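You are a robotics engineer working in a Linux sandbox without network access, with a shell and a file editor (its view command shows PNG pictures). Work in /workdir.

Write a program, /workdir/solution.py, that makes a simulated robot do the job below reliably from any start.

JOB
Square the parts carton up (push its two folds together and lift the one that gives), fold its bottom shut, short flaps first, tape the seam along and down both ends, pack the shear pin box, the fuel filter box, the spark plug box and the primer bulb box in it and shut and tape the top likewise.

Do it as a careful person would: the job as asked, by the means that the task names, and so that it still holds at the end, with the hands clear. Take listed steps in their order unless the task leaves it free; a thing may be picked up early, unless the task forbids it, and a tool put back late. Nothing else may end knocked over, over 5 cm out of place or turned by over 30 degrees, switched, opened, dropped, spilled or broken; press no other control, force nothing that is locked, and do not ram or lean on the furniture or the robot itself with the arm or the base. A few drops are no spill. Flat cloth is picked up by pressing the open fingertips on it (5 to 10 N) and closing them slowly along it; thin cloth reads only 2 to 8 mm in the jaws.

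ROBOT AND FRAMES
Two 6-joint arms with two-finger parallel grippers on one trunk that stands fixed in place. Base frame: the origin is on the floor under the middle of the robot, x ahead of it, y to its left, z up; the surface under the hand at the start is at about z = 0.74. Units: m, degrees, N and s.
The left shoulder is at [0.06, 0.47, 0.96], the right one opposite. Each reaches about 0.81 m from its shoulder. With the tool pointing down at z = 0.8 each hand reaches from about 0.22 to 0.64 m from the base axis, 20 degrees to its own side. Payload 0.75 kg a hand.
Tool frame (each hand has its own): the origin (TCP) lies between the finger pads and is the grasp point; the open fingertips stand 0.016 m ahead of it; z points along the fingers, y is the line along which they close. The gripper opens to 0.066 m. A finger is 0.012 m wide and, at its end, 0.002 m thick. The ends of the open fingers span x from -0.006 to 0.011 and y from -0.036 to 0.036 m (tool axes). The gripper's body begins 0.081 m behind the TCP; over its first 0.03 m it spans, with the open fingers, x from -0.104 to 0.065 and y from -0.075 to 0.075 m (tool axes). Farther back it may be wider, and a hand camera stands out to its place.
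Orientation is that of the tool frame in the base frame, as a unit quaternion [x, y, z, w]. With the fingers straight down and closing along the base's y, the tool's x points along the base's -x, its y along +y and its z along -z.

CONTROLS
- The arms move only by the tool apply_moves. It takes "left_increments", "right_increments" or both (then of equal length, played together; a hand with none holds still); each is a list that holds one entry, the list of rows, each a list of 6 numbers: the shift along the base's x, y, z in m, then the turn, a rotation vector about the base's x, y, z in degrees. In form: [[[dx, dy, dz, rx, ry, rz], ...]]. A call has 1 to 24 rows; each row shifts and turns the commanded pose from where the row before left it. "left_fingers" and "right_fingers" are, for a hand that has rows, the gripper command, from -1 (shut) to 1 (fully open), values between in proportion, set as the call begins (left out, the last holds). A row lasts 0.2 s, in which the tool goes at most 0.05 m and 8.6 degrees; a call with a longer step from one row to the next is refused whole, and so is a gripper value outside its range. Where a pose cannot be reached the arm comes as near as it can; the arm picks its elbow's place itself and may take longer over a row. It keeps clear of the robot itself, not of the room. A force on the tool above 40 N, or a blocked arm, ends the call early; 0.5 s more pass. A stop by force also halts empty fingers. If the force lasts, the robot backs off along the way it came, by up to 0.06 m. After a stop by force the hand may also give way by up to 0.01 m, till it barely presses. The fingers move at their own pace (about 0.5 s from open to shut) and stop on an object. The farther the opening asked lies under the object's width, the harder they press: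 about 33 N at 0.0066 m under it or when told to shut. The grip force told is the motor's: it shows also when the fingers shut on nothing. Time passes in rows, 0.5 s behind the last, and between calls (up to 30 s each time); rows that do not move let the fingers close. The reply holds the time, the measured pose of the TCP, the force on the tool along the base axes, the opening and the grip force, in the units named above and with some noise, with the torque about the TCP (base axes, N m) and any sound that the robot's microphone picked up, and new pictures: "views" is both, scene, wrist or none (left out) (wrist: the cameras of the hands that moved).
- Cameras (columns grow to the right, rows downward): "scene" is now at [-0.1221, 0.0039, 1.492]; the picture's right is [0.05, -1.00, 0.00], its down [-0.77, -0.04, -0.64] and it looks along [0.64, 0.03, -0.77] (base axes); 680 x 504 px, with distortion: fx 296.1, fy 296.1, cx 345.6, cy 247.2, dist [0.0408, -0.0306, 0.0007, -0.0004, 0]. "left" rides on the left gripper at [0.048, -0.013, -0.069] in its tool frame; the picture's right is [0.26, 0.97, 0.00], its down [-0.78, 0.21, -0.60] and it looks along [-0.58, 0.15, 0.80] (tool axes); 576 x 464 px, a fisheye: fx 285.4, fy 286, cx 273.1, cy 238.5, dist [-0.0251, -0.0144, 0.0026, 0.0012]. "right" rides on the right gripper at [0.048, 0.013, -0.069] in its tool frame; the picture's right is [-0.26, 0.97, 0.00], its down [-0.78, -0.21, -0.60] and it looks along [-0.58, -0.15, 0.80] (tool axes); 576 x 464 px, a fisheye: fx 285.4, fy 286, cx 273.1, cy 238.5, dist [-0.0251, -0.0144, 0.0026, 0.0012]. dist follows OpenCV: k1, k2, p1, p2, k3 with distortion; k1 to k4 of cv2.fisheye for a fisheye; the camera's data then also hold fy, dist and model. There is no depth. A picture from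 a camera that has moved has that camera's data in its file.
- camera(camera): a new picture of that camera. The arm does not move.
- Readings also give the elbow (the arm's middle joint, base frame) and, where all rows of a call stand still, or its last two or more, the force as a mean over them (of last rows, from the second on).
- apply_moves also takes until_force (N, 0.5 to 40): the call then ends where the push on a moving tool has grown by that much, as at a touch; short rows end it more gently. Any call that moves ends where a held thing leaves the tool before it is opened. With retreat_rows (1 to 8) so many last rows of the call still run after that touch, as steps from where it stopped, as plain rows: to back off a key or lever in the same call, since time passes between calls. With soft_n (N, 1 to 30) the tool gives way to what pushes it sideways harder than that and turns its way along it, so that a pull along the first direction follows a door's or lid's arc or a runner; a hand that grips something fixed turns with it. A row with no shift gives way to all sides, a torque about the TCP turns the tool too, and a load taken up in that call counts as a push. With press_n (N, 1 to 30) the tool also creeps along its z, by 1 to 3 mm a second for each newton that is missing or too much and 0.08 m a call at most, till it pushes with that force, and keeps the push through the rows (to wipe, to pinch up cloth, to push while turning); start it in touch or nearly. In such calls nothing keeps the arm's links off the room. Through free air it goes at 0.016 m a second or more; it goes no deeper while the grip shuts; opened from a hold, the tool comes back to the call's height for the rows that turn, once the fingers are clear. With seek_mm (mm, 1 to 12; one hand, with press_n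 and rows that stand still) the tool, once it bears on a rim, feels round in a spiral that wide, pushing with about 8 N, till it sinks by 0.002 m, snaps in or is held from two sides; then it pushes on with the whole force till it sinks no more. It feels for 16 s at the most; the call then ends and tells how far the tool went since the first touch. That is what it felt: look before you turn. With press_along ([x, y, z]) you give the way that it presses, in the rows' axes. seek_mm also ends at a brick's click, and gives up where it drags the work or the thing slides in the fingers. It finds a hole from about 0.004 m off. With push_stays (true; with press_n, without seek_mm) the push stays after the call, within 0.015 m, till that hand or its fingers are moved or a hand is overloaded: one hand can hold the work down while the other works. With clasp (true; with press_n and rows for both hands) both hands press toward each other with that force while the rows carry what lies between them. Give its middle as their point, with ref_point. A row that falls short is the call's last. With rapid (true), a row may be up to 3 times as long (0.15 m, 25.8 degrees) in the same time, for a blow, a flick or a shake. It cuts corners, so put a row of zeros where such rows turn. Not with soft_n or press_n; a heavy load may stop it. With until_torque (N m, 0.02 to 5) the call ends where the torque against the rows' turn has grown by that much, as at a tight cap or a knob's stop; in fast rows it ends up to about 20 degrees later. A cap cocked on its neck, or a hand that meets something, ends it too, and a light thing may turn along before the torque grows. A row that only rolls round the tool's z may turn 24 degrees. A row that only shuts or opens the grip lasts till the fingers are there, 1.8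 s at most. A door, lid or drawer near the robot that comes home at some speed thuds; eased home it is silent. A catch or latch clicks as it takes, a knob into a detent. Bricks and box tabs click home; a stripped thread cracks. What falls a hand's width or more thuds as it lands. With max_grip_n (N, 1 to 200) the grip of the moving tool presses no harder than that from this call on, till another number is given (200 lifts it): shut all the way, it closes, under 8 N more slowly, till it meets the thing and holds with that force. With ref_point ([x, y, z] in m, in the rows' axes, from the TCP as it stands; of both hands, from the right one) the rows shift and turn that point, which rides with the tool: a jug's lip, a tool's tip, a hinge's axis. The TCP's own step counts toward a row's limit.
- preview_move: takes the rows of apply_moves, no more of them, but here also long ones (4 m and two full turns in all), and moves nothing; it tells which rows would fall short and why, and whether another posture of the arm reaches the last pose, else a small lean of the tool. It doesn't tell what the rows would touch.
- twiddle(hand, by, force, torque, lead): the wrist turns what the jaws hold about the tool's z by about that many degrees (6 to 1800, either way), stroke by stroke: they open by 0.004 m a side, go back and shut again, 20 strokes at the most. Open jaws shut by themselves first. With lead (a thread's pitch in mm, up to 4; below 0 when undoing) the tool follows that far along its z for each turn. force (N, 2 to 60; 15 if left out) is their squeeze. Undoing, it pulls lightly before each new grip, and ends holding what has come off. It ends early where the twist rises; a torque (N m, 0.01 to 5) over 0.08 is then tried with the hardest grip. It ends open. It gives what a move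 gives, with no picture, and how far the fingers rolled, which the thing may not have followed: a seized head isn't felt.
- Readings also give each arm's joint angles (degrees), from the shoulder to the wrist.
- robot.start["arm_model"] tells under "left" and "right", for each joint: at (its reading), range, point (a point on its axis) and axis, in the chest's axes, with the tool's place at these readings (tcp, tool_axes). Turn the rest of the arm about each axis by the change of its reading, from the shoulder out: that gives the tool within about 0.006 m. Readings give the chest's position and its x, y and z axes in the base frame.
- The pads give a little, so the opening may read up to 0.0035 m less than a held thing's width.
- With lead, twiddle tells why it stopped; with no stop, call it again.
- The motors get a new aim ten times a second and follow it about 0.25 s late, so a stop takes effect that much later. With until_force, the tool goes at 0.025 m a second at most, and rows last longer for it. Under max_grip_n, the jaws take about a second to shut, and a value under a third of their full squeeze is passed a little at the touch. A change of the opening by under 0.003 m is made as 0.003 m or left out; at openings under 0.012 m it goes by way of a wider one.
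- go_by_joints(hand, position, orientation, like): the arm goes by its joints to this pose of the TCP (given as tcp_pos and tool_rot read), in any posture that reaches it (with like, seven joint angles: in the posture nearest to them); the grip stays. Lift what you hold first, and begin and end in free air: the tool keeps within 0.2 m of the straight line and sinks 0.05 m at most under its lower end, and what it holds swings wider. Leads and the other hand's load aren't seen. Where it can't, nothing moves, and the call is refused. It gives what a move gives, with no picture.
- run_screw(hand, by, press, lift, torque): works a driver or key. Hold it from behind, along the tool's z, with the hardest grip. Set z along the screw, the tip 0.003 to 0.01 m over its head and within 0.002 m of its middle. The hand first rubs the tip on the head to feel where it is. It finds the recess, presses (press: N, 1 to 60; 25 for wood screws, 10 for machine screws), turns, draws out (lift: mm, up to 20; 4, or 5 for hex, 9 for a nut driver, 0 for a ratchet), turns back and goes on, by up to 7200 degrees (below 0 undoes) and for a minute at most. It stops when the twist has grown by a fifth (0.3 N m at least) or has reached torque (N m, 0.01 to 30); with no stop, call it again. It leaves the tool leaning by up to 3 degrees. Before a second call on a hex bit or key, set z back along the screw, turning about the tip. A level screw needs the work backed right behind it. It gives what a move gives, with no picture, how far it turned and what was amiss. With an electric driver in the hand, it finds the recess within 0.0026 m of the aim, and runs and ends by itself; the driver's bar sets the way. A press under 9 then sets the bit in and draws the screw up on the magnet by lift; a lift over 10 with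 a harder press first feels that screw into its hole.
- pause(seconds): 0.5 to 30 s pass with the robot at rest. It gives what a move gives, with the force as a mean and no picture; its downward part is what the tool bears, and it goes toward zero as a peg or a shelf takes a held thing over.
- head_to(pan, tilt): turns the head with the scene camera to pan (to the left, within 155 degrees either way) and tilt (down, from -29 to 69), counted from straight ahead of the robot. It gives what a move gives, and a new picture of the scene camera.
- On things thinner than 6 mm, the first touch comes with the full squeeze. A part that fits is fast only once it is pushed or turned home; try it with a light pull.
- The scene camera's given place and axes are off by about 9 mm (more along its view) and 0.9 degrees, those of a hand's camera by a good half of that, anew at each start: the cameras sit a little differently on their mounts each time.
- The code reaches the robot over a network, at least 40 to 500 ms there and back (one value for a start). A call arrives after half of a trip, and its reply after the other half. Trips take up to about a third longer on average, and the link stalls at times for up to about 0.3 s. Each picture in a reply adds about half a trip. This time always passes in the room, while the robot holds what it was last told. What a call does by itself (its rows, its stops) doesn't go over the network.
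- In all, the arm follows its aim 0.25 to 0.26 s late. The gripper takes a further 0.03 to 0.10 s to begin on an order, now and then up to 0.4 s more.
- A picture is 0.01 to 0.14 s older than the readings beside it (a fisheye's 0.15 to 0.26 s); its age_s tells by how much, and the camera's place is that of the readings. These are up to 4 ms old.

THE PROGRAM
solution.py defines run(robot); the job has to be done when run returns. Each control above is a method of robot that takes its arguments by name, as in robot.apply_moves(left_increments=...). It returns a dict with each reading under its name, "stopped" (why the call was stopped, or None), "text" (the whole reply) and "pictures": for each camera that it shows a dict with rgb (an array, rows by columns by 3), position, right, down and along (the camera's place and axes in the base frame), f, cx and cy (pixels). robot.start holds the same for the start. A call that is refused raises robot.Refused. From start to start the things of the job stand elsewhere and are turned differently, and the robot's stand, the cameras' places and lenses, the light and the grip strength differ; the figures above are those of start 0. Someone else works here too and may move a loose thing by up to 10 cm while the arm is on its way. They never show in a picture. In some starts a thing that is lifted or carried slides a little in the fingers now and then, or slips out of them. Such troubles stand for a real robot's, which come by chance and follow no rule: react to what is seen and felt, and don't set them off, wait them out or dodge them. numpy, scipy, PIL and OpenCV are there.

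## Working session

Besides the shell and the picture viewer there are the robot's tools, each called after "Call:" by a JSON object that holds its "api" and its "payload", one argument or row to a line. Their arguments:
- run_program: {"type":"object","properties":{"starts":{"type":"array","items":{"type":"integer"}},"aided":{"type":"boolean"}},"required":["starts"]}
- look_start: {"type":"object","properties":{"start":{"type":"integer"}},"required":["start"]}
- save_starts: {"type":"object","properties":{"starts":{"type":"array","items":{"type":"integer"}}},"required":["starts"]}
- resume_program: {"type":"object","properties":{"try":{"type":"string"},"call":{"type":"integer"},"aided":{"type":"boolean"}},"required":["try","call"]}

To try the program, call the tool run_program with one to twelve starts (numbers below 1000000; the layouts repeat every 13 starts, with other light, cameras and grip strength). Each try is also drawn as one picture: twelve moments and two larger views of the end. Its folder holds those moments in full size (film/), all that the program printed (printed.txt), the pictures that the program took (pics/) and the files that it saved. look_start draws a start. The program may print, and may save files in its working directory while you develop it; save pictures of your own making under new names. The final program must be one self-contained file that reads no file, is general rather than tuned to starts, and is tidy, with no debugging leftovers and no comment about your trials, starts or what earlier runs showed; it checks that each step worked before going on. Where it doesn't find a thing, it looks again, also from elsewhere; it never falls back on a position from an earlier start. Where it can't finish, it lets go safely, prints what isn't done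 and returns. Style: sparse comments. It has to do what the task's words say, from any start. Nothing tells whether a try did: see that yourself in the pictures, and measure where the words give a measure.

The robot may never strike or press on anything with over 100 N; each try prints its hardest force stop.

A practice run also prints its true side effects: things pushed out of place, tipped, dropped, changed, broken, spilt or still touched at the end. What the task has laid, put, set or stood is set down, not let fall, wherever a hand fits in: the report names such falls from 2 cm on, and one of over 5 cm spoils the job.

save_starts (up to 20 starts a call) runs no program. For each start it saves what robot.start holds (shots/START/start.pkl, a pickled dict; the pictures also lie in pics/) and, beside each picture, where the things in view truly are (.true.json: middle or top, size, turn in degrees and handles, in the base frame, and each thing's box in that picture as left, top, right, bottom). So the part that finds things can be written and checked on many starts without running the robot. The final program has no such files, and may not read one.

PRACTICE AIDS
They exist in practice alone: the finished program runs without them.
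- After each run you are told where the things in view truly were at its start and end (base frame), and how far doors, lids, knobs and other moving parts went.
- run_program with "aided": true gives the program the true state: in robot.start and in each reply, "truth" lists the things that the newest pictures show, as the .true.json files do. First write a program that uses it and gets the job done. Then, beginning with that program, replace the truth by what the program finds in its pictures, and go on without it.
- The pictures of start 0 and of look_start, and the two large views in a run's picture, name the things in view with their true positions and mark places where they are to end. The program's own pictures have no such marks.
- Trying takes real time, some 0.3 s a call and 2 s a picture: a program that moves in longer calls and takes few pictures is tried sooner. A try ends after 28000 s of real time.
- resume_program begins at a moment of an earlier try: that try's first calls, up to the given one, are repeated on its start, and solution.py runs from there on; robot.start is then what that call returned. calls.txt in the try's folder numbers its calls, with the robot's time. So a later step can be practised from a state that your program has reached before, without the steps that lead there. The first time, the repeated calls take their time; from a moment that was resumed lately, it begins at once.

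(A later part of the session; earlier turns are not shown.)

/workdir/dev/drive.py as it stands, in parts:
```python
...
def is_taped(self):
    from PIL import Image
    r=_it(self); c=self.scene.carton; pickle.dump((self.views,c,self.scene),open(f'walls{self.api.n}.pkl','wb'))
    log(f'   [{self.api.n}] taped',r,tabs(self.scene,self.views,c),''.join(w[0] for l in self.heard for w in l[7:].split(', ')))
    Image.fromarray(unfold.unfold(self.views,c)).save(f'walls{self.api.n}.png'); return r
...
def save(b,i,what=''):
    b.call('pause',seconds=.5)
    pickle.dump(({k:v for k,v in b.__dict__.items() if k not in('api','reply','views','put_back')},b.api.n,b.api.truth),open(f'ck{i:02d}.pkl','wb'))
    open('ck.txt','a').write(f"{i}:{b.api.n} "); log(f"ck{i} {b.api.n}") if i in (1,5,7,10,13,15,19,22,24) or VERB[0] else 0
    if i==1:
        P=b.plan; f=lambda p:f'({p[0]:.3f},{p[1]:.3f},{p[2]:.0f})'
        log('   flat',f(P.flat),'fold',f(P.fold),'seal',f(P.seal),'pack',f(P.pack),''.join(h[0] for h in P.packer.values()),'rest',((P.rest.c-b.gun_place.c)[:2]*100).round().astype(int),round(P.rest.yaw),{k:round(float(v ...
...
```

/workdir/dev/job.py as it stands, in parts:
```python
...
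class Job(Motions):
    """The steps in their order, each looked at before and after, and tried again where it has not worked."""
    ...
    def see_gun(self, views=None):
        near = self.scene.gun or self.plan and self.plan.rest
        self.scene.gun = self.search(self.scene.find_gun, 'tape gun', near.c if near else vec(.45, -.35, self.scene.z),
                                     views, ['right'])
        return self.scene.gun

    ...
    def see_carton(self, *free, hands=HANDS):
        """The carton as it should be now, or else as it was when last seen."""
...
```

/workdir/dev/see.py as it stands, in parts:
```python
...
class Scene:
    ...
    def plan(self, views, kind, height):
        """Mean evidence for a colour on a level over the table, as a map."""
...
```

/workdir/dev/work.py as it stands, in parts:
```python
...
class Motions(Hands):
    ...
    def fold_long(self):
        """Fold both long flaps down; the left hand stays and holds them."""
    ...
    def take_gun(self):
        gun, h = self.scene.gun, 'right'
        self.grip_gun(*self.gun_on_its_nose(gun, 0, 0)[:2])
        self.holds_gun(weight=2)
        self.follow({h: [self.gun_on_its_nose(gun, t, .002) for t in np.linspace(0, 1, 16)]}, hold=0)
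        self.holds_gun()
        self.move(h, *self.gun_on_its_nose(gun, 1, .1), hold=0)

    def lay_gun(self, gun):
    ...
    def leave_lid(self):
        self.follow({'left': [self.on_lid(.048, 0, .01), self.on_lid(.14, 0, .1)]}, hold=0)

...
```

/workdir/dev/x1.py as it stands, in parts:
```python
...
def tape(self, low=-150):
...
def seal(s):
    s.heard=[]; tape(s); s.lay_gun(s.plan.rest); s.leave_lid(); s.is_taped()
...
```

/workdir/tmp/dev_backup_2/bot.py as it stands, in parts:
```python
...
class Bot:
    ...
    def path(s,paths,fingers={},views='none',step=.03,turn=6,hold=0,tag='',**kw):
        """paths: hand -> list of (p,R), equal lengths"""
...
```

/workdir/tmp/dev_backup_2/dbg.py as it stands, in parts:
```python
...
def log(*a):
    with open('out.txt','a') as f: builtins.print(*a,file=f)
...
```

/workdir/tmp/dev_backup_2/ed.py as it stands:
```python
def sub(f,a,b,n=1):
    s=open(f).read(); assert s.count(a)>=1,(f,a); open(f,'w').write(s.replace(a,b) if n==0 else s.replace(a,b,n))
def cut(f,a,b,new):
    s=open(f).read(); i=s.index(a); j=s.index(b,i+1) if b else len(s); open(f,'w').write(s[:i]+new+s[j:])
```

```bash
cd /workdir; cat dev/plan.py; cat dev/job.py
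```

```text
from copy import copy
from work import *

# ---------------------------------------------------------------- planning


class Rehearsal(Motions):
    """Goes through motions without the robot, noting where they pass and how they strain the arms."""

    def __init__(self, scene):
        self.scene, self.arm, self.held = copy(scene), {h: Arm(h) for h in HANDS}, {h: GUN[:0] for h in HANDS}
        self.scene.boxes = dict(scene.boxes)
        self.passed, self.strain, self.put_back = [], {}, {}
        for h in HANDS:
            self.arm[h].q = HOME

    def note(self, what, strain):
        self.strain[what] = max(self.strain.get(what, 0), strain)

    def cost(self):
        return sum(s * s for s in self.strain.values())

    def low(self, height):
        balls = np.concatenate(self.passed)
        return balls[balls[:, 2] - balls[:, 3] < self.scene.z + height]

    def passes(self, balls):
        self.passed.append(balls)
        self.note('leaflet', short_of(.025, gaps(self.scene.leaflet, balls).min()))
        for block in self.scene.loose():
            self.note('things', short_of(.006, gaps(block, balls).min()) / 2)
        self.note('platform', short_of(.02, gaps(PLATFORM, balls).min()))

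    def carton_is(self, **changes):
        super().carton_is(**changes)
        carton = self.scene.carton
        panels = carton.panels()
        points = np.concatenate([panels, (panels + np.roll(panels, 1, 1)) / 2]).reshape(-1, 3)
        self.passes(np.c_[points, np.zeros(len(points))])
        self.note('edge', short_of(.03, self.scene.inland(carton.c) - .055))

    def play(self, tracks, *_, **__):
        for h, track in tracks.items():
            arm, q = self.arm[h], np.array(track)[:, :6]
            bodies = np.array([self.body(h, stop) for stop in q])
            self.passes(bodies.reshape(-1, 4))
            self.note('table', short_of(.006, gaps(self.scene.table, bodies[:, -len(GRIPPER) - 4:]).min()))
            self.note('limits', short_of(8, min(map(margin, q))))
            self.note('stretch', short_of(24, q[:, 2].min() - BEND))
            self.note('wrist', max(np.abs(np.diff(q[:, 3], prepend=arm.q[3])).max() - 40, 0) / 20)
            if arm.load[0]:
                torque = max(weight_torques(h, s)[1] + arm.load[0] * norm((forward(h, s)[0] - shoulder(h))[:2]) for s in q)
                self.note('load', max(torque - 10.3, 0))
                self.note('wrist', 2 * short_of(18, np.abs(q[:, 4]).min()))
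            arm.q = q[-1]

    def travel(self, poses, **_):
        for h, to in poses.items():
            self.arm[h].q = self.angles(h, to)
        self.play({h: [self.arm[h].q] for h in poses})

    def anchor(self, hand, q):
        self.arm[hand].q = q

    def trace(self, paths, *_):
        return super().trace(paths, .05, 15)

    def pose(self, hand):
        return self.goal(hand)

    def width(self, hand):
        return 0

    def expect(self, *_):
        pass

    def settle(self, *_, **__):
        pass


def rehearse(scene, act, *args):
    trial = Rehearsal(scene)
    try:
        act(trial, *args)
    except Failed:
        trial.note('reach', 30)
    return trial


def best(scene, act, options, least=100):
    """Of (price, arguments) the arguments that are cheapest, counting the strain of acting on them."""
    chosen = None
    for price, args in sorted(options, key=lambda option: option[0]):
        if price >= least:
            break
        cost = price + rehearse(scene, act, *args).cost()
        if cost < least:
            least, chosen = cost, args
    return chosen


def places(x, y, yaw, *spans, price=0, more=()):
    """Places round a preferred one, priced by their distance from it."""
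    shifts = np.array(list(product(*(range(-n, n + 1) for n in spans))))
    return [(price + .012 * k @ k, (*vec(x, y, yaw) + k * (.015, .02, 8), *more)) for k in shifts]


def apart(points, most=8):
    """The first few of some points that lie apart from each other."""
    for _ in range(most):
        if len(points):
            yield points[0]
            points = points[norm(points - points[0]) > .04]


def setting_up(trial, x, y, yaw, upright):
    trial.carton_is(stance='lying', alpha=0, x=x, y=y, yaw=yaw)
    trial.square()
    trial.stand(*upright[:2])


def folding(trial, x, y, yaw, seal):
    trial.carton_is(stance='standing', alpha=38, x=x, y=y, yaw=yaw)
    trial.shear(x, y, yaw)
    trial.fold_short()
    trial.turn_by_flap(*seal)


def sealing(trial, x, y, yaw):
    for stance in ('sitting', 'standing'):
        trial.carton_is(stance=stance, alpha=90, x=x, y=y, yaw=yaw)
        if stance == 'sitting':
            trial.clasp(x, y, yaw)
            trial.fold_short()
        trial.fold_long()
        trial.holds_gun()
        trial.tape()
        trial.holds_nothing('right')


def lifting(trial, gun):
    trial.scene.gun = gun
    trial.take_gun()
    trial.lay_gun(gun)


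def next_drag(scene, to):
    """The longest stroke that drags the gun toward a place."""
    gun = scene.gun
    ways = [(2 * (1 - t) + tilt / 200 + abs(skew) / 20,
             (replace(gun.turned(t * wrap(to.yaw - gun.yaw)), c=gun.c + t * (to.c - gun.c)), aim(skew, tilt)))
            for t in (1, .75, .5, .25) for tilt in range(0, 61, 10) for skew in (0, -8, 8)]
    chosen = best(scene, Motions.drag_gun, ways, 5)
    if not chosen:
        raise Failed('the tape gun is out of reach')
    return chosen


def shifting(trial, hand, name, box, R, to):
    trial.put_box(hand, name, trial.take_box(hand, name, box, R), to, .05)


# where each box goes: along the seam, away from the hand that packs it, height of its bottom, and the tool's tilt
SLOTS = {'shear pin box': (-.026, .028, .008, 10), 'fuel filter box': (.022, -.024, .008, 0),
         'spark plug box': (.015, -.018, .044, 0), 'primer bulb box': (-.027, -.037, .008, 0)}


def slot(carton, hand, name, half):
    """The box as it lies in the carton, and the tool's orientation for setting it there."""
    along, away, bottom, tilt = SLOTS[name]
    a, m = carton.R[:, 0], -SIDE[hand] * carton.R[:, 1]
    box = Block(vec(carton.x, carton.y, carton.table + bottom + half[2]) + along * a + away * m, rot(Z, heading(m)), half)
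    lean = -np.sign(along) * np.clip((abs(along) - .016) / .0014, 0, 9)
    return box, rot(carton.R[:, 1], lean) @ aim(heading(m), tilt)


def headroom(carton, box):
    return carton.top[2] + .014 - box.c[2] + box.half[2]


def over_slot(carton, box, p, R):
    """From the pose that sets a box in the carton, the pose clear of the flaps where the hand waits."""
    return p + (headroom(carton, box) + .07) * Z, rot(R[:, 1], -20) @ R


def packing(trial, x, y, yaw, packer):
    trial.carton_is(stance='sitting', alpha=90, x=x, y=y, yaw=yaw)
    trial.splay()
    for name, hand in packer.items():
        box, R = slot(trial.scene.carton, hand, name, vec(*BOXES[name][1]) / 2)
        p = trial.grasp(box, R)[0]
        trial.travel({hand: over_slot(trial.scene.carton, box, p, R)})
        trial.follow({hand: [(p + headroom(trial.scene.carton, box) * Z, R), (p, R)]})


class Plan:
    """Where on the table each part of the job is done, and where the gun and the boxes wait meanwhile."""

    def __init__(self, scene):
        self.bare = copy(scene)
        self.bare.boxes, self.bare.gun = {}, None
        self.seal = self.choose(sealing, places(.41, -.09, -14, 3, 6, 3))
        self.fold = self.choose(folding, places(.39, 0, -90, 3, 6, 2, more=[self.seal]))[:3]
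        self.flat = self.choose(setting_up, places(.435, -.03, -90, 4, 6, 4, more=[self.fold]))[:3]
        rows = ('shear pin box', 'primer bulb box'), ('fuel filter box', 'spark plug box')
        nearer = [HANDS[int(sum(scene.boxes[name].c[1] for name in row) < 0)] for row in rows]
        for hands in (nearer, ['left'] * 2, ['right'] * 2):
            self.packer = {name: hand for row, hand in zip(rows, hands) for name in row}
            self.pack = self.choose(packing, places(.385, 0, 0, 3, 6, 3, more=[self.packer]))[:3]
            self.sweep(scene)
            trial = copy(scene)
            trial.boxes = {}
            for name in BOXES:
                spots = self.spots(trial, name, scene.boxes[name].c)
                if len(spots):
                    trial.boxes[name] = Block(spots[0], np.eye(3), scene.boxes[name].half)
            if len(trial.boxes) == len(BOXES):
                return
        raise Failed('there is no room to lay the boxes aside')

    def choose(self, act, options):
        chosen = best(self.bare, act, options)
        if not chosen:
            raise Failed(f'no place on the table does for the {act.__name__}')
        return chosen

    def sweep(self, scene):
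        flat, gun, trial = scene.carton, scene.gun, Rehearsal(self.bare)
        for t in np.linspace(0, 1, 13):
            trial.carton_is(x=flat.x + t * (self.flat[0] - flat.x), y=flat.y + t * (self.flat[1] - flat.y),
                            yaw=flat.yaw + t * wrap(self.flat[2] - flat.yaw))
        setting_up(trial, *self.flat, self.fold)
        folding(trial, *self.fold, self.seal)
        trial.clasp(*self.pack, flip=True)
        trial.splay()
        trial.clasp(*self.seal)
        sealing(trial, *self.seal)
        low, options = trial.low(.08), []
        for dx, dy, aside in product(np.arange(-.3, .1, .02), np.arange(-.2, .11, .02), (30, 40, 55)):
            c = gun.c + vec(dx, dy, 0)
            self.bare.gun = rest = Block(c, rot(Z, heading(c - shoulder('right')) - aside), gun.half)
            if scene.inland(c + np.array([ROLL, GRIP + .04 * X]) @ rest.R.T).min() > .025:
                crowded = short_of(.015, min(gaps(part, low).min() for part in self.bare.loose()))
                options.append((3 * np.hypot(dx, dy) + aside / 200 + 2 * crowded ** 2, (rest,)))
        self.bare.gun = None
        self.rest, = self.choose(lifting, options)
        trial.scene.gun = gun
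        for to in (self.rest, gun):
            while not trial.scene.gun.near(to, .01, 5):
                trial.drag_gun(*next_drag(trial.scene, to))
        lifting(trial, self.rest)
        self.swept, self.strain = trial.low(.046), trial.strain
        self.open_carton = Carton('sitting', scene.z, *self.pack, left=-50, right=-50)

    def spots(self, scene, name, near):
        """Where a box may wait, the near and roomy places first."""
        points = scene.level(.015)[::4, ::4].reshape(-1, 3)
        points = points[norm(points - shoulder(self.packer[name])) < .65]
        room = self.parking(scene, name, points)
        return points[room > 0][np.argsort((norm(points - near) - 10 * np.minimum(room, .025))[room > 0])]

    def parking(self, scene, name, points):
        """How much room a box has at each point, to wait there till it is packed; under zero is too little."""
        away = norm((points - shoulder(self.packer[name]))[:, :2])
        room = [(norm(points[:, None, :2] - self.swept[:, :2]) - self.swept[:, 3]).min(1) - .055,
                scene.inland(points) - .04, PLATFORM.distance(points) - .085, .575 - away, away - .23, .74 - np.abs(points[:, 1]),
                self.open_carton.bounds().distance(points) - .11, scene.leaflet.distance(points) - .085,
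                (scene.leaflet.c - points) @ scene.leaflet.R[:, 0] + .08]
        room += [2 * (block.distance(points) - .065) for block in scene.loose(name)]
        return np.min(room, 0)

    def shift(self, scene, name):
        """How to move a box to a place to wait, or with the other hand to where its packer reaches it."""
        box, packer = scene.boxes[name], self.packer[name]
        grips = [(tilt / 200 + abs(lean) / 25 + .5 * (b.half[1] > b.half[0]), b, rot(b.R[:, 0], lean) @ aim(b.yaw, tilt))
                 for b in box.quarters() if b.half[1] < .028 for tilt in range(0, 61, 15) for lean in (0, -15, 15)]
        points = scene.level(.015)[::6, ::6].reshape(-1, 3)
        room = [block.distance(points) for block in (scene.leaflet, *scene.loose())] + [np.abs(scene.off_flat(points))]
        points = points[(np.min(room, 0) > .05) & (scene.inland(points) > .04) & (points[:, 0] > .3)]
        between = points[np.argsort(np.max([norm(points - shoulder(h)) for h in HANDS], 0))]
        for hand, spots in ((packer, self.spots(scene, name, box.c)), (HANDS[packer == 'left'], between)):
            costs = [price + rehearse(scene, Motions.take_box, hand, name, b, R).cost() for price, b, R in grips]
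            ways = [(costs[i] + .05 * k + abs(twist) / 100,
                     (hand, name, *grips[i][1:], scene.resting(*p[:2], heading(p - shoulder(hand)) + twist, grips[i][1].half)))
                    for i in np.argsort(costs)[:5] for k, p in enumerate(apart(spots)) for twist in (0, -40, 40)]
            chosen = best(scene, shifting, ways, 3)
            if chosen:
                return chosen
        raise Failed(f'the {name} is out of reach')
from plan import *

# ---------------------------------------------------------------- the job


class Job(Motions):
    """The steps in their order, each looked at before and after, and tried again where it has not worked."""
    plan = gun_place = last_seen = None

    def steps(self):
        return [('finding the things', self.get_ready),
                *((f'laying the {name} aside', self.park, name) for name in BOXES),
                ('laying the tape gun ready', lambda: self.bring_gun(self.plan.rest, .018, 6)),
                ('drawing the flat carton up', self.line_up),
                ('squaring the carton', self.open_up),
                ('standing the carton up', self.stand_up),
                ('making the carton stay square', self.true_up),
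                ('folding the short bottom flaps', self.shut_short),
                ('turning the carton for taping', self.turn_round),
                ('shutting and taping the bottom', self.seal),
                ('turning the carton over', lambda: self.carry(self.plan.pack)),
                ('spreading the top flaps', self.spread),
                *((f'packing the {name}', self.pack, name) for name in BOXES),
                ('moving the carton for taping', lambda: self.carry(self.plan.seal)),
                ('folding the short top flaps', self.shut_short),
                ('shutting and taping the top', self.seal),
                ('putting the tape gun back', lambda: self.bring_gun(self.gun_place, .028, 14)),
                ('taking the hands away', self.go_home, *HANDS)]

    def persist(self, act, done, tries=3, hands=HANDS):
        for _ in range(tries):
            trouble = 'it does not come out right'
            try:
                act()
            except Failed as failure:
                trouble = str(failure)
                self.withdraw(*hands)
            if done():
                return
            print('not yet:', trouble)
        raise Failed(trouble)

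    def ensure(self, done, act, tries=3):
        if not done():
            self.persist(act, done, tries)

    def rise(self, h):
        """Straight up out of whatever the hand is in; then the controller's aim is taken up anew."""
        arm = self.arm[h]
        for _ in range(3):
            p, R = self.goal(h)
            up = p + np.clip(self.scene.z + .3 + .1 * (h == 'right' and self.scene.handled == 'tape gun') - p[2], .02, .2) * Z
            try:
                if margin(inverse(h, up, R, arm.q)) > 0:
                    self.move(h, up)
                else:
                    self.play(self.between({h: arm.q}, {h: arm.q - vec(0, 18, 0, 0, 0, 0)}))
                return self.anchor(h, arm.q)
            except Failed:
                pass

    def withdraw(self, *hands):
        """After a mishap: get clear, and put back what is still held."""
        self.call('pause', seconds=1.5)
        with suppress(Stopped):
            self.play({h: [self.joints(h)] for h in hands}, hold=3)
        for h in hands[::-1]:
            put_back = self.put_back.get(h)
            if put_back and self.width(h) > .012:
                try:
                    put_back()
                    continue
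                except Failed:
                    pass
            self.holds_nothing(h)
            with suppress(Stopped):
                self.let_go(h, to=opening(self.width(h) + .03))
            self.rise(h)
        self.scene.handled = None

    def pick_box(self, hand, name, box, R):
        inhand = self.take_box(hand, name, box, R)

        def put_back():
            self.rise(hand)
            self.lay_box(hand, name, inhand, self.scene.boxes[name])

        self.put_back[hand] = put_back
        return inhand

    def lay_box(self, hand, name, inhand, to):
        p, R = self.holding(inhand, to)
        self.travel({hand: (p + HOVER * Z, R)}, hold=0)
        self.put_box(hand, name, self.see_held(hand, name, inhand), to, .05)

    def search(self, find, what, near, views=None, hands=HANDS):
        """Look for a thing where it is expected, then from other sides, then all over the table."""
        def look_at(target, dip=50):
            views = self.watch(target, hands, dip)
            return find(views) if views else None

        found = views and find(views) or look_at(near) or look_at(near, 70)
        for x, y in product((.38, .58), (-.35, 0, .35)):
            if not found:
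                glimpse = look_at(vec(x, y, self.scene.z))
                found = glimpse and look_at(glimpse.c)
        self.expect(found, f'the {what} is not found')
        return found

    def see_box(self, name, views=None):
        was = self.scene.boxes.get(name)
        near = was.c if was else vec(.45, 0, self.scene.z)
        self.scene.boxes[name] = self.search(lambda views: self.scene.find_box(name, views), name, near, views, self.facing(near))
        return self.scene.boxes[name]

    def see_held(self, hand, name, inhand):
        view, = self.look(hand)
        p, R = view.tool
        seen = self.scene.find_held(name, view, Block(p + R @ inhand.c, R @ inhand.R, inhand.half))
        if not seen:
            return inhand
        return Block(inhand.c + ((seen.c - p) @ R - inhand.c) * (1, 0, .5), R.T @ seen.R, inhand.half)

    def facing(self, point):
        return [h for h in HANDS if SIDE[h] * point[1] > -.15]

    def see_gun(self, views=None):
        near = self.scene.gun or self.plan and self.plan.rest
        self.scene.gun = self.search(self.scene.find_gun, 'tape gun', near.c if near else vec(.45, -.35, self.scene.z),
                                     views, ['right'])
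        return self.scene.gun

    def gun_is_there(self):
        gun = self.scene.gun
        seen = self.scene.fit_gun(self.scene.sights(self.look('right'), gun.c + gun.R @ GRIP, .2, 'gun'), (*gun.c[:2], gun.yaw))
        return seen and seen.near(gun, .008, 4)

    def see_carton(self, *free, hands=HANDS):
        """The carton as it should be now, or else as it was when last seen."""
        def find(views):
            carton, share = self.scene.fit_carton(views, self.scene.carton, *free)
            for guess in (carton, self.last_seen):
                if share < .93:
                    carton, share = max((carton, share), self.scene.fit_carton(views, guess, *free), key=lambda f: f[1])
            self.views = views
            return carton if share > .88 else None

        self.scene.carton = self.last_seen = self.search(find, 'carton', self.scene.carton.c, None, hands)
        return self.scene.carton

    def carton_at(self, place, *free, within=.015, angle=6):
        carton = self.see_carton(*free)
        return norm(carton.c[:2] - place[:2]) < within and abs(wrap(carton.yaw - place[2])) < angle

    def is_taped(self):
        carton = self.see_carton('left', 'right')
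        if min(carton.left, carton.right) < 70:
            return False
        self.carton_is(left=90, right=90)
        a, lid = carton.R[:, 0], carton.top + .004 * Z
        for out in (a, -a):
            self.views += self.face(lid + LONG * out - .03 * Z, out)
        ends = [self.scene.tape_on(self.views, lid + LONG * out - .014 * Z, -Z, out, .02).mean() for out in (a, -a)]
        return min(ends) > .7 and self.scene.tape_on(self.views, lid - .09 * a, a, Z, .18).mean() > .9

    def get_ready(self):
        views = survey(self)
        self.take_stock(views, *calibrate(views))

    def take_stock(self, views, calibration, points):
        for h, (offset, mount) in zip(HANDS, calibration):
            arm = self.arm[h]
            arm.offset, arm.mount, arm.q = offset, mount, arm.q + offset
        scene = self.scene = Scene(views, points)
        scene.carton = self.search(scene.find_flat, 'flat carton', vec(.4, 0, scene.z), views)
        scene.z, self.last_seen = scene.carton.table, scene.carton
        self.gun_place = self.see_gun(views)
        for name in BOXES:
            self.see_box(name, views)
        self.plan = Plan(scene)

    def box_below(self, hand, name):
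        was, seen = self.scene.boxes[name], self.scene.find_box(name, self.look(hand))
        self.expect(seen, f'the {name} has been moved')
        alike = [b for b in seen.quarters() if (b.half[0] > b.half[1]) == (was.half[0] > was.half[1])]
        self.scene.boxes[name] = max(alike, key=lambda b: b.R[:, 0] @ was.R[:, 0])
        return self.scene.boxes[name]

    def packing_grip(self, name, carton):
        hand, box = self.plan.packer[name], self.scene.boxes[name]
        to, R = slot(carton, hand, name, box.half)
        return best(self.scene, Motions.take_box, [(0, (hand, name, b, b.R @ to.R.T @ R)) for b in (box, box.turned(180))], .5)

    def park(self, name):
        """Lay a box where it is out of the way and can be taken as it is to lie in the carton."""
        def parked():
            box = self.see_box(name)
            return self.plan.parking(self.scene, name, box.c[None])[0] > -.006 and self.packing_grip(name, self.plan.open_carton)

        def shift():
            hand, _, box, R, to = self.plan.shift(self.scene, name)
            self.lay_box(hand, name, self.pick_box(hand, name, box, R), to)

        self.ensure(parked, shift, 5)

    def bring_gun(self, to, *within):
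        self.ensure(lambda: self.see_gun().near(to, *within), lambda: self.drag_gun(*next_drag(self.scene, to)), 6)

    def line_up(self):
        x, y, yaw = self.plan.flat

        def stroke():
            flat = self.scene.carton
            twist = np.clip(wrap(yaw - flat.yaw), -60, 60)
            ways = [(0, (HANDS, x, y, flat.yaw + twist)), (1, (HANDS, x, y, flat.yaw))]
            ways += [(2, ([h], (x + flat.x) / 2, (y + flat.y) / 2, flat.yaw)) for h in HANDS]
            chosen = best(self.scene, Motions.slide, ways)
            self.expect(chosen, 'the flat carton is out of reach')
            self.slide(*chosen)

        self.ensure(lambda: self.carton_at(self.plan.flat), stroke, 8)

    def open_up(self):
        def square():
            if self.scene.carton.alpha < 10:
                self.line_up()
            self.square()

        self.persist(square, lambda: self.see_carton('alpha').alpha > 35)

    def stand_up(self):
        self.persist(lambda: self.stand(*self.plan.fold[:2]), lambda: self.see_carton('alpha').stance == 'standing')

    def true_up(self):
        self.persist(lambda: self.shear(*self.plan.fold), lambda: self.see_carton('alpha').alpha > 82)
        self.carton_is(alpha=90)

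    def shut_short(self):
        self.persist(self.fold_short, lambda: self.see_carton('short', 'left', 'right').short > 50)

    def turn_round(self):
        self.persist(lambda: self.turn_by_flap(*self.plan.seal), lambda: self.carton_at(self.plan.seal, 'left', 'right'))

    def seal(self):
        def lay_down():
            self.rise('right')
            self.lay_gun(self.plan.rest)

        def take_gun():
            self.see_gun()
            self.take_gun()
            self.put_back['right'] = lay_down

        def shut_and_tape():
            self.fold_long()
            self.see_carton(hands=['right'])
            self.persist(take_gun, lambda: len(self.held['right']), hands=['right'])
            self.tape()
            self.lay_gun(self.plan.rest)
            self.leave_lid()

        self.persist(shut_and_tape, self.is_taped)

    def carry(self, place):
        self.persist(lambda: self.clasp(*place, flip=self.scene.carton.stance == 'standing'),
                     lambda: self.carton_at(place, 'left', 'right') and self.scene.carton.stance == 'sitting')

    def spread(self):
        self.persist(self.splay, lambda: max(self.see_carton('left', 'right').left, self.scene.carton.right) < -25)

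    def pack(self, name):
        hand = self.plan.packer[name]

        def put_in():
            carton = self.scene.carton
            self.see_box(name)
            if not self.packing_grip(name, carton):
                self.park(name)
            inhand = self.pick_box(*self.packing_grip(name, carton))
            to = slot(carton, hand, name, inhand.half)[0]
            self.shift(hand, .04 * Z, hold=0)
            self.travel({hand: over_slot(carton, to, *self.holding(inhand, to))})
            self.put_box(hand, name, self.see_held(hand, name, inhand), to, headroom(carton, to))

        def is_in():
            to, R = slot(self.scene.carton, hand, name, self.scene.boxes[name].half)
            self.travel({hand: over_slot(self.scene.carton, to, *self.grasp(to, R))}, fingers={hand: 1})
            views = self.look(hand)
            self.see_carton('left', 'right')
            return self.scene.is_packed(name, views, to)

        self.persist(put_in, is_in)
        del self.scene.boxes[name]
```

```bash
cd /workdir; cat dev/drive.py dev/dbg.py dev/x1.py cfg.sh rep.sh dev/unfold.py dev/ed.py
```

```text
"""dev driver: CFG file decides where to resume; checkpoints after each step"""
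import glob,traceback,sys
from dbg import *
import job,plan,work,see,unfold
from job import *
STRICT.clear()
def f3(c): return f"{c.stance[:3]} ({c.x*1e3:.0f},{c.y*1e3:.0f},{c.yaw:.1f}) a{c.alpha:.0f} s{c.short:.0f} l{c.left:.0f} r{c.right:.0f}"
job.print=lambda *a: log('   >',*a)
_fc=Scene.fit_carton
BOT=[None]; VERB=[0]
def fit_carton(self,views,guess,*free):
    c,s=_fc(self,views,guess,*free); b=BOT[0]; T=b.api.truth
    g=lambda *ns:'/'.join(f"{T[n]['now']:.0f}" if n in T else '?' for n in ns); e='top' if c.stance=='sitting' else 'bottom'
    log(f'   [{b.api.n}] fit {f3(c)} d({(c.x-guess.x)*1e3:.0f},{(c.y-guess.y)*1e3:.0f},{c.yaw-guess.yaw:.1f}) q{s:.2f} | a{g("left wall")} s{g(f"left {e} flap",f"right {e} flap")} l{g(f"front {e} flap",f"back {e} flap")}') if VERB[0] or 'short' in free or s<.92 or np.hypot(c.x-guess.x,c.y-guess.y)>.008 or abs(c.yaw-guess.yaw)>3 else 0
    pickle.dump((views,guess,free,c,dict(T)),open(f'fit{b.api.n:04d}.pkl','wb'))
    return c,s
Scene.fit_carton=fit_carton
_it=Job.is_taped
def tabs(scene,views,c):
    a=c.R[:,0]; lid=c.top+.004*Z
    s=lambda f:''.join('#' if k else '.' for k in f)
    return ' '.join([s(scene.tape_on(views,lid+LONG*o-.002*Z,-Z,o,.07)[::2]) for o in (a,-a)]+[f'{scene.tape_on(views,lid-.09*a,a,Z,.18).mean():.2f}'])
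def is_taped(self):
    from PIL import Image
    r=_it(self); c=self.scene.carton; pickle.dump((self.views,c,self.scene),open(f'walls{self.api.n}.pkl','wb'))
    log(f'   [{self.api.n}] taped',r,tabs(self.scene,self.views,c),''.join(w[0] for l in self.heard for w in l[7:].split(', ')))
    Image.fromarray(unfold.unfold(self.views,c)).save(f'walls{self.api.n}.png'); return r
Job.is_taped=is_taped
_sh=Job.see_held
def see_held(self,h,name,inhand):
    look=self.look; got=[]
    self.look=lambda *a: got.extend(look(*a)) or got
    try:
        r=_sh(self,h,name,inhand); d=(r.c-inhand.c)*1e3; w=turn_of(r.R@inhand.R.T)[1]
        if r is inhand or norm(d)>3.5 or abs(w)>4: log(f'   [{self.api.n}] held',name[:5],'unseen' if r is inhand else (d.round(),round(w)))
        return r
    finally: del self.look; pickle.dump((got,name,inhand,self.scene),open(f'held{self.api.n}.pkl','wb'))
Job.see_held=see_held
_ip=Scene.is_packed
def is_packed(self,name,views,box):
    from PIL import Image
    b=BOT[0]; r=_ip(self,name,views,box); pickle.dump((name,views,box,self),open(f'in{b.api.n}.pkl','wb')); Image.fromarray(views[0].rgb).save(f'in{b.api.n}.png')
    t=b.api.truth.get(name); c=b.api.truth.get('inside')
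    if t and c:
        d=(np.array(t['centre'])-np.array(c['top']))@self.carton.R-(box.c-self.carton.c)@self.carton.R
        log(f'   [{b.api.n}] in',name[:5],r,(d[:2]*1e3).round(),round((t['centre'][2]-.74-box.half[2])*1e3),round(wrap(t['yaw']-box.yaw,180)),t.get('tilt',''))
    return r
Scene.is_packed=is_packed
def run(robot):
    cfg=json.load(open('/workdir/dev/cfg.json')); b=BOT[0]=Job(Spy(robot)); first=0
    S=int(os.getcwd().split('start')[-1].split('_')[0])
    try: go(b,cfg,S)
    except Exception as e:
        log('FAILED',WHAT[0],'|',e,'|',' < '.join(f'{t.name}:{t.lineno}' for t in traceback.extract_tb(e.__traceback__)[::-1][:6])); shot(b,'fail'); brief(b,'at')
WHAT=['']
def go(b,cfg,S):
    first=0
    if cfg.get('pre'): exec(cfg['pre'],{**globals(),'b':b,'S':S})
    if cfg.get('cal'):
        d='/workdir/runs/009_start0' if S==0 else f'/workdir/runs/052_start{S}'
        b.arm,b.api.n,b.api.truth,_=pickle.load(open(d+'/ck_cal.pkl','rb'))
        from data import load
        v,T,cal,pts=load(S)
        for h in HANDS: b.arm[h].q=b.arm[h].q-b.arm[h].offset
        b.take_stock(v,cal,pts); first=1; save(b,1)
    elif cfg.get('run'):
        first=cfg['step']; st,b.api.n,b.api.truth=pickle.load(open(f"/workdir/runs/{cfg['run']}_start{S}/ck{first:02d}.pkl",'rb'))
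        b.__dict__.update(st)
        if cfg.get('replan'): exec(cfg['replan'])
    for i,(what,act,*args) in enumerate(b.steps()):
        if i<first: continue
        if i>=cfg.get('stop',99): break
        WHAT[0]=what; act(*args)
        save(b,i+1,what)
        if cfg.get('snap',1) and i>0 and (i>=6 or cfg.get('snap')==2): shot(b,f'{i:02d}')
def shot(b,tag):
    from PIL import Image
    Image.fromarray(b.api.camera(camera='scene')['pictures']['scene']['rgb']).save(f's{b.api.n:04d}_{tag}_scene.png')
def save(b,i,what=''):
    b.call('pause',seconds=.5)
    pickle.dump(({k:v for k,v in b.__dict__.items() if k not in('api','reply','views','put_back')},b.api.n,b.api.truth),open(f'ck{i:02d}.pkl','wb'))
    open('ck.txt','a').write(f"{i}:{b.api.n} "); log(f"ck{i} {b.api.n}") if i in (1,5,7,10,13,15,19,22,24) or VERB[0] else 0
    if i==1:
        P=b.plan; f=lambda p:f'({p[0]:.3f},{p[1]:.3f},{p[2]:.0f})'
        log('   flat',f(P.flat),'fold',f(P.fold),'seal',f(P.seal),'pack',f(P.pack),''.join(h[0] for h in P.packer.values()),'rest',((P.rest.c-b.gun_place.c)[:2]*100).round().astype(int),round(P.rest.yaw),{k:round(float(v),1) for k,v in P.strain.items() if v>.3})
def once(b):
    p=Job.persist; Job.persist=lambda s,a,d,tries=3,hands=HANDS:p(s,a,d,1 if hands is HANDS else tries,hands)
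def trace_tape(b,cams=('left','right')):
    """log every play while the gun is held"""
    import inspect
    from PIL import Image
    play=Robot.play
    def p(self,tracks,*a,**k):
        n0=len(self.heard); play(self,tracks,*a,**k)
        if self is b and any(f.function.startswith('tape') for f in inspect.stack()[1:6]):
            c=b.scene.carton; grip=GUN_GRIP; top=c.top+.002*Z
            o=[]
            for P,R in (b.pose('right'),b.goal('right')):
                r=(P+R@((ROLLER-GRIP)@grip)-top)@c.R; u=(R@grip.T)[:,0]@c.R
                o.append(f"s{r[0]*1e3:.0f} m{r[1]*1e3:.0f} z{r[2]*1e3:.0f} p{np.degrees(np.arctan2(u[2],-u[0])):.0f}")
            l=(b.spot('left',TIP)-top)@c.R
            if 'right' in tracks or VERB[0]: log(f"   [{b.api.n}] {o[0]} | {o[1]} F{np.round(b.reply['right_force']@c.R).astype(int)} w{b.width('right')*1e3:.1f} {' '.join(x[7:] for x in self.heard[n0:])}")
            if cams and 'right' in tracks and abs(int(o[0].split()[0][1:]))<135 and int(o[0].split()[2][1:])<-25:
                vs=b.look(*cams); pickle.dump((vs,c),open(f'tp{b.api.n:04d}.pkl','wb'))
                for v in vs: Image.fromarray(v.rgb).save(f'tp{b.api.n:04d}_{v.hand}.png')
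    Job.play=p
def film(b,name,first=0):
    """a scene picture and the carton's true pose after every play within a motion"""
    import inspect
    play=Robot.play; n=[0]
    def p(self,tracks,*a,**k):
        play(self,tracks,*a,**k)
        if self is b and any(f.function==name for f in inspect.stack(0)[1:6]):
            n[0]+=1
            if n[0]>first:
                shot(b,name); T=b.api.fresh; w=next((T[k] for k in T if k.endswith('wall')),{}); i=T.get('inside',{})
                log(f"   [{b.api.n}]",i.get('top'),i.get('yaw'),np.round(w.get('axis',0),2),*[f"{k[0]}{k.split()[1][0]}{T[k]['now']:.0f}" for k in T if k.endswith('flap') and abs(T[k]['now'])>3],*[f"{h[0]} e{((b.pose(h)[0]-b.goal(h)[0])*1e3).round().astype(int)} w{b.width(h)*1e3:.1f}" for h in tracks])
    Job.play=p
import builtins,pickle,json,os,time
from core import *
import core
np.set_printoptions(precision=4, suppress=True, linewidth=170)
def log(*a):
    with open('out.txt','a') as f: builtins.print(*a,file=f)
STRICT=[1]
class Spy:
    def __init__(s,robot):
        s.robot=robot; s.start=robot.start; s.n=0; s.truth={}; s.fresh={}; s.note(robot.start)
    def note(s,r):
        if r.get('truth'):
            s.fresh={t['name'].replace('parts carton','').strip() or 'carton':t for t in r['truth']}; s.truth.update(s.fresh)
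    def __getattr__(s,name):
        def f(**k):
            r=getattr(s.robot,name)(**k); s.n+=1; s.note(r)
            ex=[l for l in r['text'].split('\n') if not l.startswith(('t:','left_','right_','chest','head','left joints','right joints','pictures','stops so far'))]
            ex=[l for l in ex if not l.startswith('heard: rip') or 'snap' in l]
            if name!='camera' and (r['stopped'] or ex): log(f'  !! call {s.n}',(' | '.join(ex) or r['stopped']).replace('out of reach, approached as far as the arm can','OOR').replace('(the readings are from after the stop); the commanded pose is now the measured one','')[:150])
            if r['stopped'] and STRICT and 'until_force' not in k: raise SystemExit('stopped')
            return r
        return f
def show(b,tag='',hands=HANDS):
    o=f"[{b.api.n}] {tag} t={b.reply['t']}"
    for h in hands:
        p,R=b.pose(h); c,Rc=b.goal(h)
        o+=f"\n   {h[0]} p={p.round(3)} e={((p-c)*1e3).round(1)} er={turn_of(R@Rc.T).round(1)} F={np.round(b.reply[h+'_force']).astype(int)} w={b.width(h)} q={b.joints(h).round().astype(int)}"
    log(o)
def snap(b,tag='',cams=('scene',)):
    from PIL import Image
    T={}
    for c in cams:
        r=b.api.camera(camera=c); T.update(b.api.fresh)
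        Image.fromarray(r['pictures'][c]['rgb']).save(f's{b.api.n:04d}_{tag}_{c}.png')
    short=lambda n:''.join(w[0] for w in n.split())
    log(f'   [{b.api.n}] {tag}',' '.join(f"{short(n)}={t['now']:.0f}" for n,t in sorted(T.items()) if 'now' in t and round(t['now'])!=0),*[f"| {n} {t.get('centre',t.get('top'))} y{t.get('yaw')} t{t.get('tilt','')}" for n,t in T.items() if n in SHOWN])
    return T
def checkpoint(b,name,state=None):
    b.call('pause',seconds=.5)
    pickle.dump((b.arm,b.api.n,b.api.truth,state),open(f'ck_{name}.pkl','wb')); log(f'CHECKPOINT {name} call {b.api.n}')
def restore(robot,run,name):
    import glob
    b=Robot(Spy(robot)); b.arm,b.api.n,b.api.truth,state=pickle.load(open(glob.glob(f'/workdir/runs/{run}*/ck_{name}.pkl')[0],'rb'))
    return b,state
def jgo(b,h,p,R,**k):
    q=inverse(h,p,R); assert margin(q)>0,(h,p,q); b.swing({h:q},**k)
def brief(b,tag,hands=HANDS):
    log(f"[{b.api.n}] {tag} "+' | '.join(f"{h[0]} {(b.pose(h)[0]*1e3).round().astype(int)} e{((b.pose(h)[0]-b.goal(h)[0])*1e3).round().astype(int)} F{np.round(b.reply[h+'_force']).astype(int)} w{b.width(h)*1e3:.0f}" for h in hands))
SHOWN=['inside']
def gunpose(T,r,hd,phi):
    d=rot(Z,hd)[:,0]; u=cosd(phi)*d+sind(phi)*Z; w=np.cross(Z,d); G=np.column_stack([u,np.cross(w,u),w])
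    return r+G@T[0],G@T[1]
OFF=vec(.0055,-.005,.0045); TABLE=.7445
def ctruth(b,tag='c',cams=('scene',)):
    """centre, long axis a, tube axis n (toward bottom), alpha; from the newest truth"""
    T=snap(b,tag,cams); g=lambda n,k='centre': np.array(T[n][k])
    n=np.array(next(T[w+' wall']['axis'] for w in('left','back','right') if w+' wall' in T)); n=unit(n)
    al=next((T[w+' wall']['now'] if w!='back' else 180-T[w+' wall']['now']) for w in('left','back','right') if w+' wall' in T)
    P={}
    for w,off in(('left',.044),('right',.044),('back',.048),('front',.048)):
        for e,s in(('bottom',1),('top',-1)):
            if f'{w} {e} flap' in T: P[w]=g(f'{w} {e} flap','pivot')-s*off*n
        if w+' wall' in T: P[w]=g(w+' wall')
    if 'left' in P and 'right' in P: c=(P['left']+P['right'])/2; a=unit(P['right']-P['left'])
    else:
        c=(P['front']+P['back'])/2; a=unit(P['right']-c) if 'right' in P else unit(c-P['left'])
    log('      carton',(c*1e3).round().astype(int),'a',a.round(2),'n',n.round(2),'al',al)
    return c+OFF,a,n,al
from PIL import Image
def tape(self, low=-150):
        carton, h, r = self.scene.carton, 'right', .0125
        a, top, end = carton.R[:, 0], carton.top + .002 * Z, LONG + r
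        def pose(s, z, pitch, along=0, up=0):
            return self.gun_pose(top + s * a + z * Z, gun_frame(heading(-a), pitch), along * a + up * Z)
        def roll(*stops):
            n=len(self.heard); self.follow({h: [pose(*stop) for stop in stops]}, step=.006, spin=3)
            ro = self.spot(h, (ROLLER - GRIP) @ GUN_GRIP) - top; F=self.reply['right_force']@carton.R; Tq=self.reply['right_wrist_torque']@carton.R
            self.api.camera(camera='scene'); T=self.api.fresh; g=T.get('red tape gun',{})
            log(f"[{self.api.n}]",np.round(np.array(stops[-1][:2])*1e3),f"s{ro@a*1e3:.0f} z{ro[2]*1e3:.0f} true z{(g.get('foot_top_z',[0])[0]+r-.909)*1e3:.0f} F{np.round(F).astype(int)} T{Tq[1]:.2f} w{self.width(h)*1e3:.1f}",T.get('inside',{}).get('top',[0])[0],*[x[7:] for x in self.heard[n:]])
        self.move('left', *self.on_lid(-.012, 15))
        self.travel({h: pose(end + .02, .02, -100)}, hold=0)
        self.move(h, *pose(end + .014, -.046, -100)); self.settle(h)
        roll((end,-.046,-100)); roll((end-.004,-.046,-100)); roll((end-.004,-.046,-100,-5.5))
        for z in (-.03,-.015,-.005,.002): roll((end-.004,z,-100,-5.5,1))
        roll((end-.007,.008,-100,-4,-1)); roll((end-.012,r,-100,-3,-3)); roll((.095,r,-100,-2,-6)); roll((.08,r,-95,-2,-7)); roll((.05,r,-90,-2,-7)); roll((.05,r,-90,0,-7))
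        self.follow({'left': [self.on_lid(-.012), self.on_lid(-.012, 0, .008), self.on_lid(.048, 0, .008), self.on_lid(.048), self.on_lid(.048, 18)]}, step=.008)
        r0=r-.004
        roll((-.04, r0, -88, -2, -7), (-.075, r0, -92, -2, -7))
        roll((-.075, r0, -105, 0, -4), (-.09, r0, -120, 0, -4)); roll((-LONG, r0, -132, -1, -5)); roll((-end, r0 - .002, -142, -2, -3))
        roll((-end - .008, -.004, low, 0, -1), (-end - .006, -.012, low, 0, -1))
        for d in (0,.006,.012): roll((-end+d,-.012,low))
        for z in (-.025,-.04,-.055,-.067): roll((-end+d,z,low))
        for p in (-140,-130,-120): roll((-end+d,z,p))
        roll((-end-.025,z,-125)); roll((-end-.03,.04,-115))
def seal(s):
    s.heard=[]; tape(s); s.lay_gun(s.plan.rest); s.leave_lid(); s.is_taped()
Job.seal=seal
#!/bin/bash
# cfg.sh cal [stop] | cfg.sh RUN STEP [stop] | cfg.sh new [snap]
if [ "$1" = cal ]; then echo "{\"cal\":1,\"stop\":${2:-99}}"; elif [ "$1" = new ]; then echo "{\"snap\":${2:-1}}"; else echo "{\"run\":\"$1\",\"step\":$2,\"stop\":${3:-99}}"; fi > /workdir/dev/cfg.json
#!/bin/bash
# logs of the newest run (all its starts)
cd /workdir; N=$(ls runs | tail -1 | cut -c1-3); for d in $(ls -d runs/${1:-$N}_* | sort -V); do echo "== $d"; cut -c1-${2:-170} $d/out.txt; done
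from dbg import *
from see import *
def unfold(views,c,px=.001):
    """lid and end walls, unfolded; best view per face"""
    a,m,_=c.R.T; top=c.top+.003*Z; w=np.arange(-.085,.085,px); out=[]
    for n,origin,d,L in ((-a,top-.104*a-.11*Z,Z,.11),(Z,top-.104*a,a,.208),(a,top+.104*a,-Z,.11)):
        P=origin+np.arange(0,L,px)[None,:,None]*d-w[:,None,None]*m; mid=P.mean((0,1))
        v=max(views,key=lambda v:unit(v.p-mid)@n*(unit(mid-v.p)@v.R[:,2]>.6))
        out.append(cv2.remap(v.rgb,v.project(P).astype(np.float32),None,cv2.INTER_LINEAR)); out[-1][:,0]=(0,255,0)
    return np.hstack(out)
def walls(b):
    c=b.see_carton(); a,m,_=c.R.T; views=[]
    views=b.watch(c.c)+b.face(c.top-.104*a-.03*Z,-a)+b.face(c.top+.104*a-.03*Z,a)
    pickle.dump((views,c),open(f'walls{b.api.n}.pkl','wb'))
    from PIL import Image
    Image.fromarray(np.vstack([cv2.resize(unfold(views,c),(1284,510))[100:410],cv2.resize(np.hstack([v.rgb for v in views[1:]]),(1284,345))])).save(f'walls{b.api.n}.png')
def sub(f,a,b,n=1):
    s=open(f).read(); assert s.count(a)>=1,(f,a); open(f,'w').write(s.replace(a,b) if n==0 else s.replace(a,b,n))
def cut(f,a,b,new):
    s=open(f).read(); i=s.index(a); j=s.index(b,i+1) if b else len(s); open(f,'w').write(s[:i]+new+s[j:])
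```

```bash
cd /workdir; cat runs/074_start1/out.txt | cut -c1-170; tail -30 runs/074_start1/calls.txt | cut -c1-200; echo; cat runs/071_start1/ck.txt; sed -n 275,290p runs/071_start1/calls.txt | cut -c1-160; cat runs/075_start1/out.txt | cut -c1-170 | head -20
```

```text
   [297] fit sta (410,-93,-10.0) a90 s61 l90 r90 d(-4,-0,3.9) q0.96 | a91 s97/93 l84/91
[320] [-132.  -10.] s-132 z-8 F[ 0 -1 -4] T0.32 w21.7 g25 [0.185, -0.047, 1.015] 91 [0.407, -0.093, 0.901]
[324] [-128.  -12.] s-127 z-13 F[ 0 -1 -6] T0.17 w21.7 g25 [0.188, -0.051, 1.01] 91 [0.407, -0.093, 0.901]
{'name': 'red tape gun', 'centre': [0.188, -0.051, 1.01], 'size': [0.307, 0.125, 0.058], 'yaw': -9.0, 'tilt': 91, 'foot_top_z': [0.879, 1.141], 'handles': [[0.1, -0.037, 
[330] [-116.  -12.] s-115 z-16 F[-1  1 -6] T0.32 w21.7 g25 [0.2, -0.053, 1.007] 90 [0.407, -0.093, 0.901]
[332] [-110.  -12.] s-112 z-17 F[-2  1 -8] T0.51 w22.0 g25 [0.204, -0.053, 1.005] 91 [0.407, -0.093, 0.901]
[334] [-104.  -12.] s-109 z-19 F[-4  1 -6] T0.74 w22.4 g26 [0.209, -0.053, 1.002] 91 [0.407, -0.093, 0.901] rip
[336] [-104.  -12.] s-108 z-18 F[-5  3 -6] T0.76 w22.4 g25 [0.209, -0.052, 1.003] 91 [0.408, -0.093, 0.901]
[342] [-136.  -12.] s-134 z-11 F[ 2 -3 -5] T0.47 w22.4 g25 [0.181, -0.05, 1.007] 91 [0.408, -0.093, 0.901]
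[345] [-146.   40.] s-146 z37 F[ 2  0 -6] T0.26 w22.4 g25 [0.248, -0.059, 1.094] 92 [0.408, -0.093, 0.901]
FAILED shutting and taping the bottom | end | tape:22 < seal:24 < go:73 < run:52
[346] at l [361 -87 924] e[-10  -2   1] F[ 0 -1 20] w66 | r [ 212  -56 1140] e[ 0  2 -3] F[ 2 -1 -6] w22
317 605.9 s apply_moves
318 611.4 s apply_moves
319 612.7 s apply_moves
320 612.9 s camera
321 614.5 s apply_moves
322 616.0 s apply_moves
323 617.3 s apply_moves
324 617.4 s camera
325 618.7 s pause
326 618.9 s camera
327 619.2 s camera
328 619.8 s camera
329 623.6 s apply_moves
330 623.9 s camera
331 627.3 s apply_moves
332 627.5 s camera
333 630.9 s apply_moves
334 631.0 s camera
335 632.5 s apply_moves
336 632.7 s camera
337 634.0 s pause
338 634.1 s camera
339 634.4 s camera
340 635.0 s camera
341 637.8 s apply_moves
342 638.0 s camera
343 643.7 s apply_moves
344 645.0 s apply_moves
345 645.2 s camera
346 645.5 s camera

11:266 12:282 275 519.5 s apply_moves
276 521.2 s apply_moves
277 522.5 s apply_moves
278 526.5 s apply_moves
279 527.7 s pause
280 527.9 s camera
281 528.2 s camera
282 529.7 s pause
283 532.6 s apply_moves
284 534.5 s apply_moves
285 536.0 s apply_moves
286 537.5 s apply_moves
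287 539.0 s apply_moves
288 543.7 s apply_moves
289 545.9 s pause
290 547.4 s apply_moves
[322] [116. -46.] s262 z-80 true z-897 F[-5 -5 -4] T-0.15 w0.0 0.408
[324] [112. -46.] s256 z-84 true z-897 F[-2 -2 -3] T-0.12 w0.0 0.408
[326] [112. -46.] s239 z-87 true z-897 F[-7 -7 -3] T-0.25 w0.0 0.408
[328] [112. -30.] s237 z-73 true z-897 F[-8 -7 -4] T-0.22 w0.0 0.408
[330] [112. -15.] s236 z-58 true z-897 F[-7 -6 -4] T-0.12 w0.0 0.408
[332] [112.  -5.] s238 z-47 true z-897 F[-7 -6 -4] T-0.22 w0.0 0.408
[334] [112.   2.] s237 z-43 true z-897 F[-1 -1 -1] T0.00 w0.0 0.408
[336] [109.   8.] s239 z-36 true z-897 F[-3 -4 -2] T0.03 w0.0 0.408
[338] [104.  12.] s235 z-38 true z-897 F[-6 -5 -4] T-0.17 w0.0 0.408
[340] [95. 12.] s228 z-43 true z-897 F[-1  0  0] T0.15 w0.0 0.408
[342] [80. 12.] s223 z-53 true z-897 F[5 4 2] T0.12 w0.0 0.408
[344] [50. 12.] s196 z-63 true z-897 F[-5 -4 -3] T-0.12 w0.0 0.408
[346] [50. 12.] s201 z-64 true z-897 F[-5 -4 -5] T-0.04 w0.0 0.408
[350] [-75.   8.] s67 z-72 true z-897 F[-3 -5 -4] T-0.04 w0.0 0.43
[352] [-90.   8.] s17 z-17 true z-897 F[-1  3  2] T0.03 w0.0 0.43
[354] [-104.    8.] s-22 z-14 true z-897 F[1 5 0] T0.18 w0.0 0.43
[356] [-116.    7.] s-51 z-6 true z-897 F[-1  4 -2] T0.05 w0.0 0.43
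[358] [-122.  -12.] s-69 z-9 true z-897 F[ 0 -1 -2] T0.03 w0.0 0.43
[360] [-116.  -12.] s-62 z-7 true z-897 F[ 2 -3 -1] T0.18 w0.0 0.43
[362] [-110.  -12.] s-58 z-7 true z-897 F[-1  4 -1] T-0.07 w0.0 0.43
```

```bash
cd /workdir; python3 - <<'E'
import sys; sys.path.insert(0,'dev')
from ed import *
cut('dev/x1.py','def seal(s):',None,'''def seal(s):
    if not len(s.held['right']):
        s.fold_long(); s.see_carton(hands=['right']); s.see_gun(); s.take_gun(); save(s,90); log('ck90',s.api.n)
    s.heard=[]; tape(s); s.lay_gun(s.plan.rest); s.leave_lid(); s.is_taped()
Job.seal=seal
''')
sub('dev/drive.py','''f"/workdir/runs/{cfg['run']}_start{S}/ck{first:02d}.pkl"''','''f"/workdir/runs/{cfg['run']}_start{S}/ck{cfg.get('ck',first):02d}.pkl"''')
sub('dev/drive.py','''exec(cfg['pre'],{**globals(),'b':b,'S':S})''','''exec(cfg['pre'],{**globals(),'b':b,'S':S})''')
E
echo '{"snap":0,"run":"071","step":12,"stop":13,"pre":"exec(open(\"/workdir/dev/x1.py\").read())"}' > dev/cfg.json; cat solution.py
```

```text
import sys; sys.path.insert(0,'/workdir/dev')
from drive import run
```

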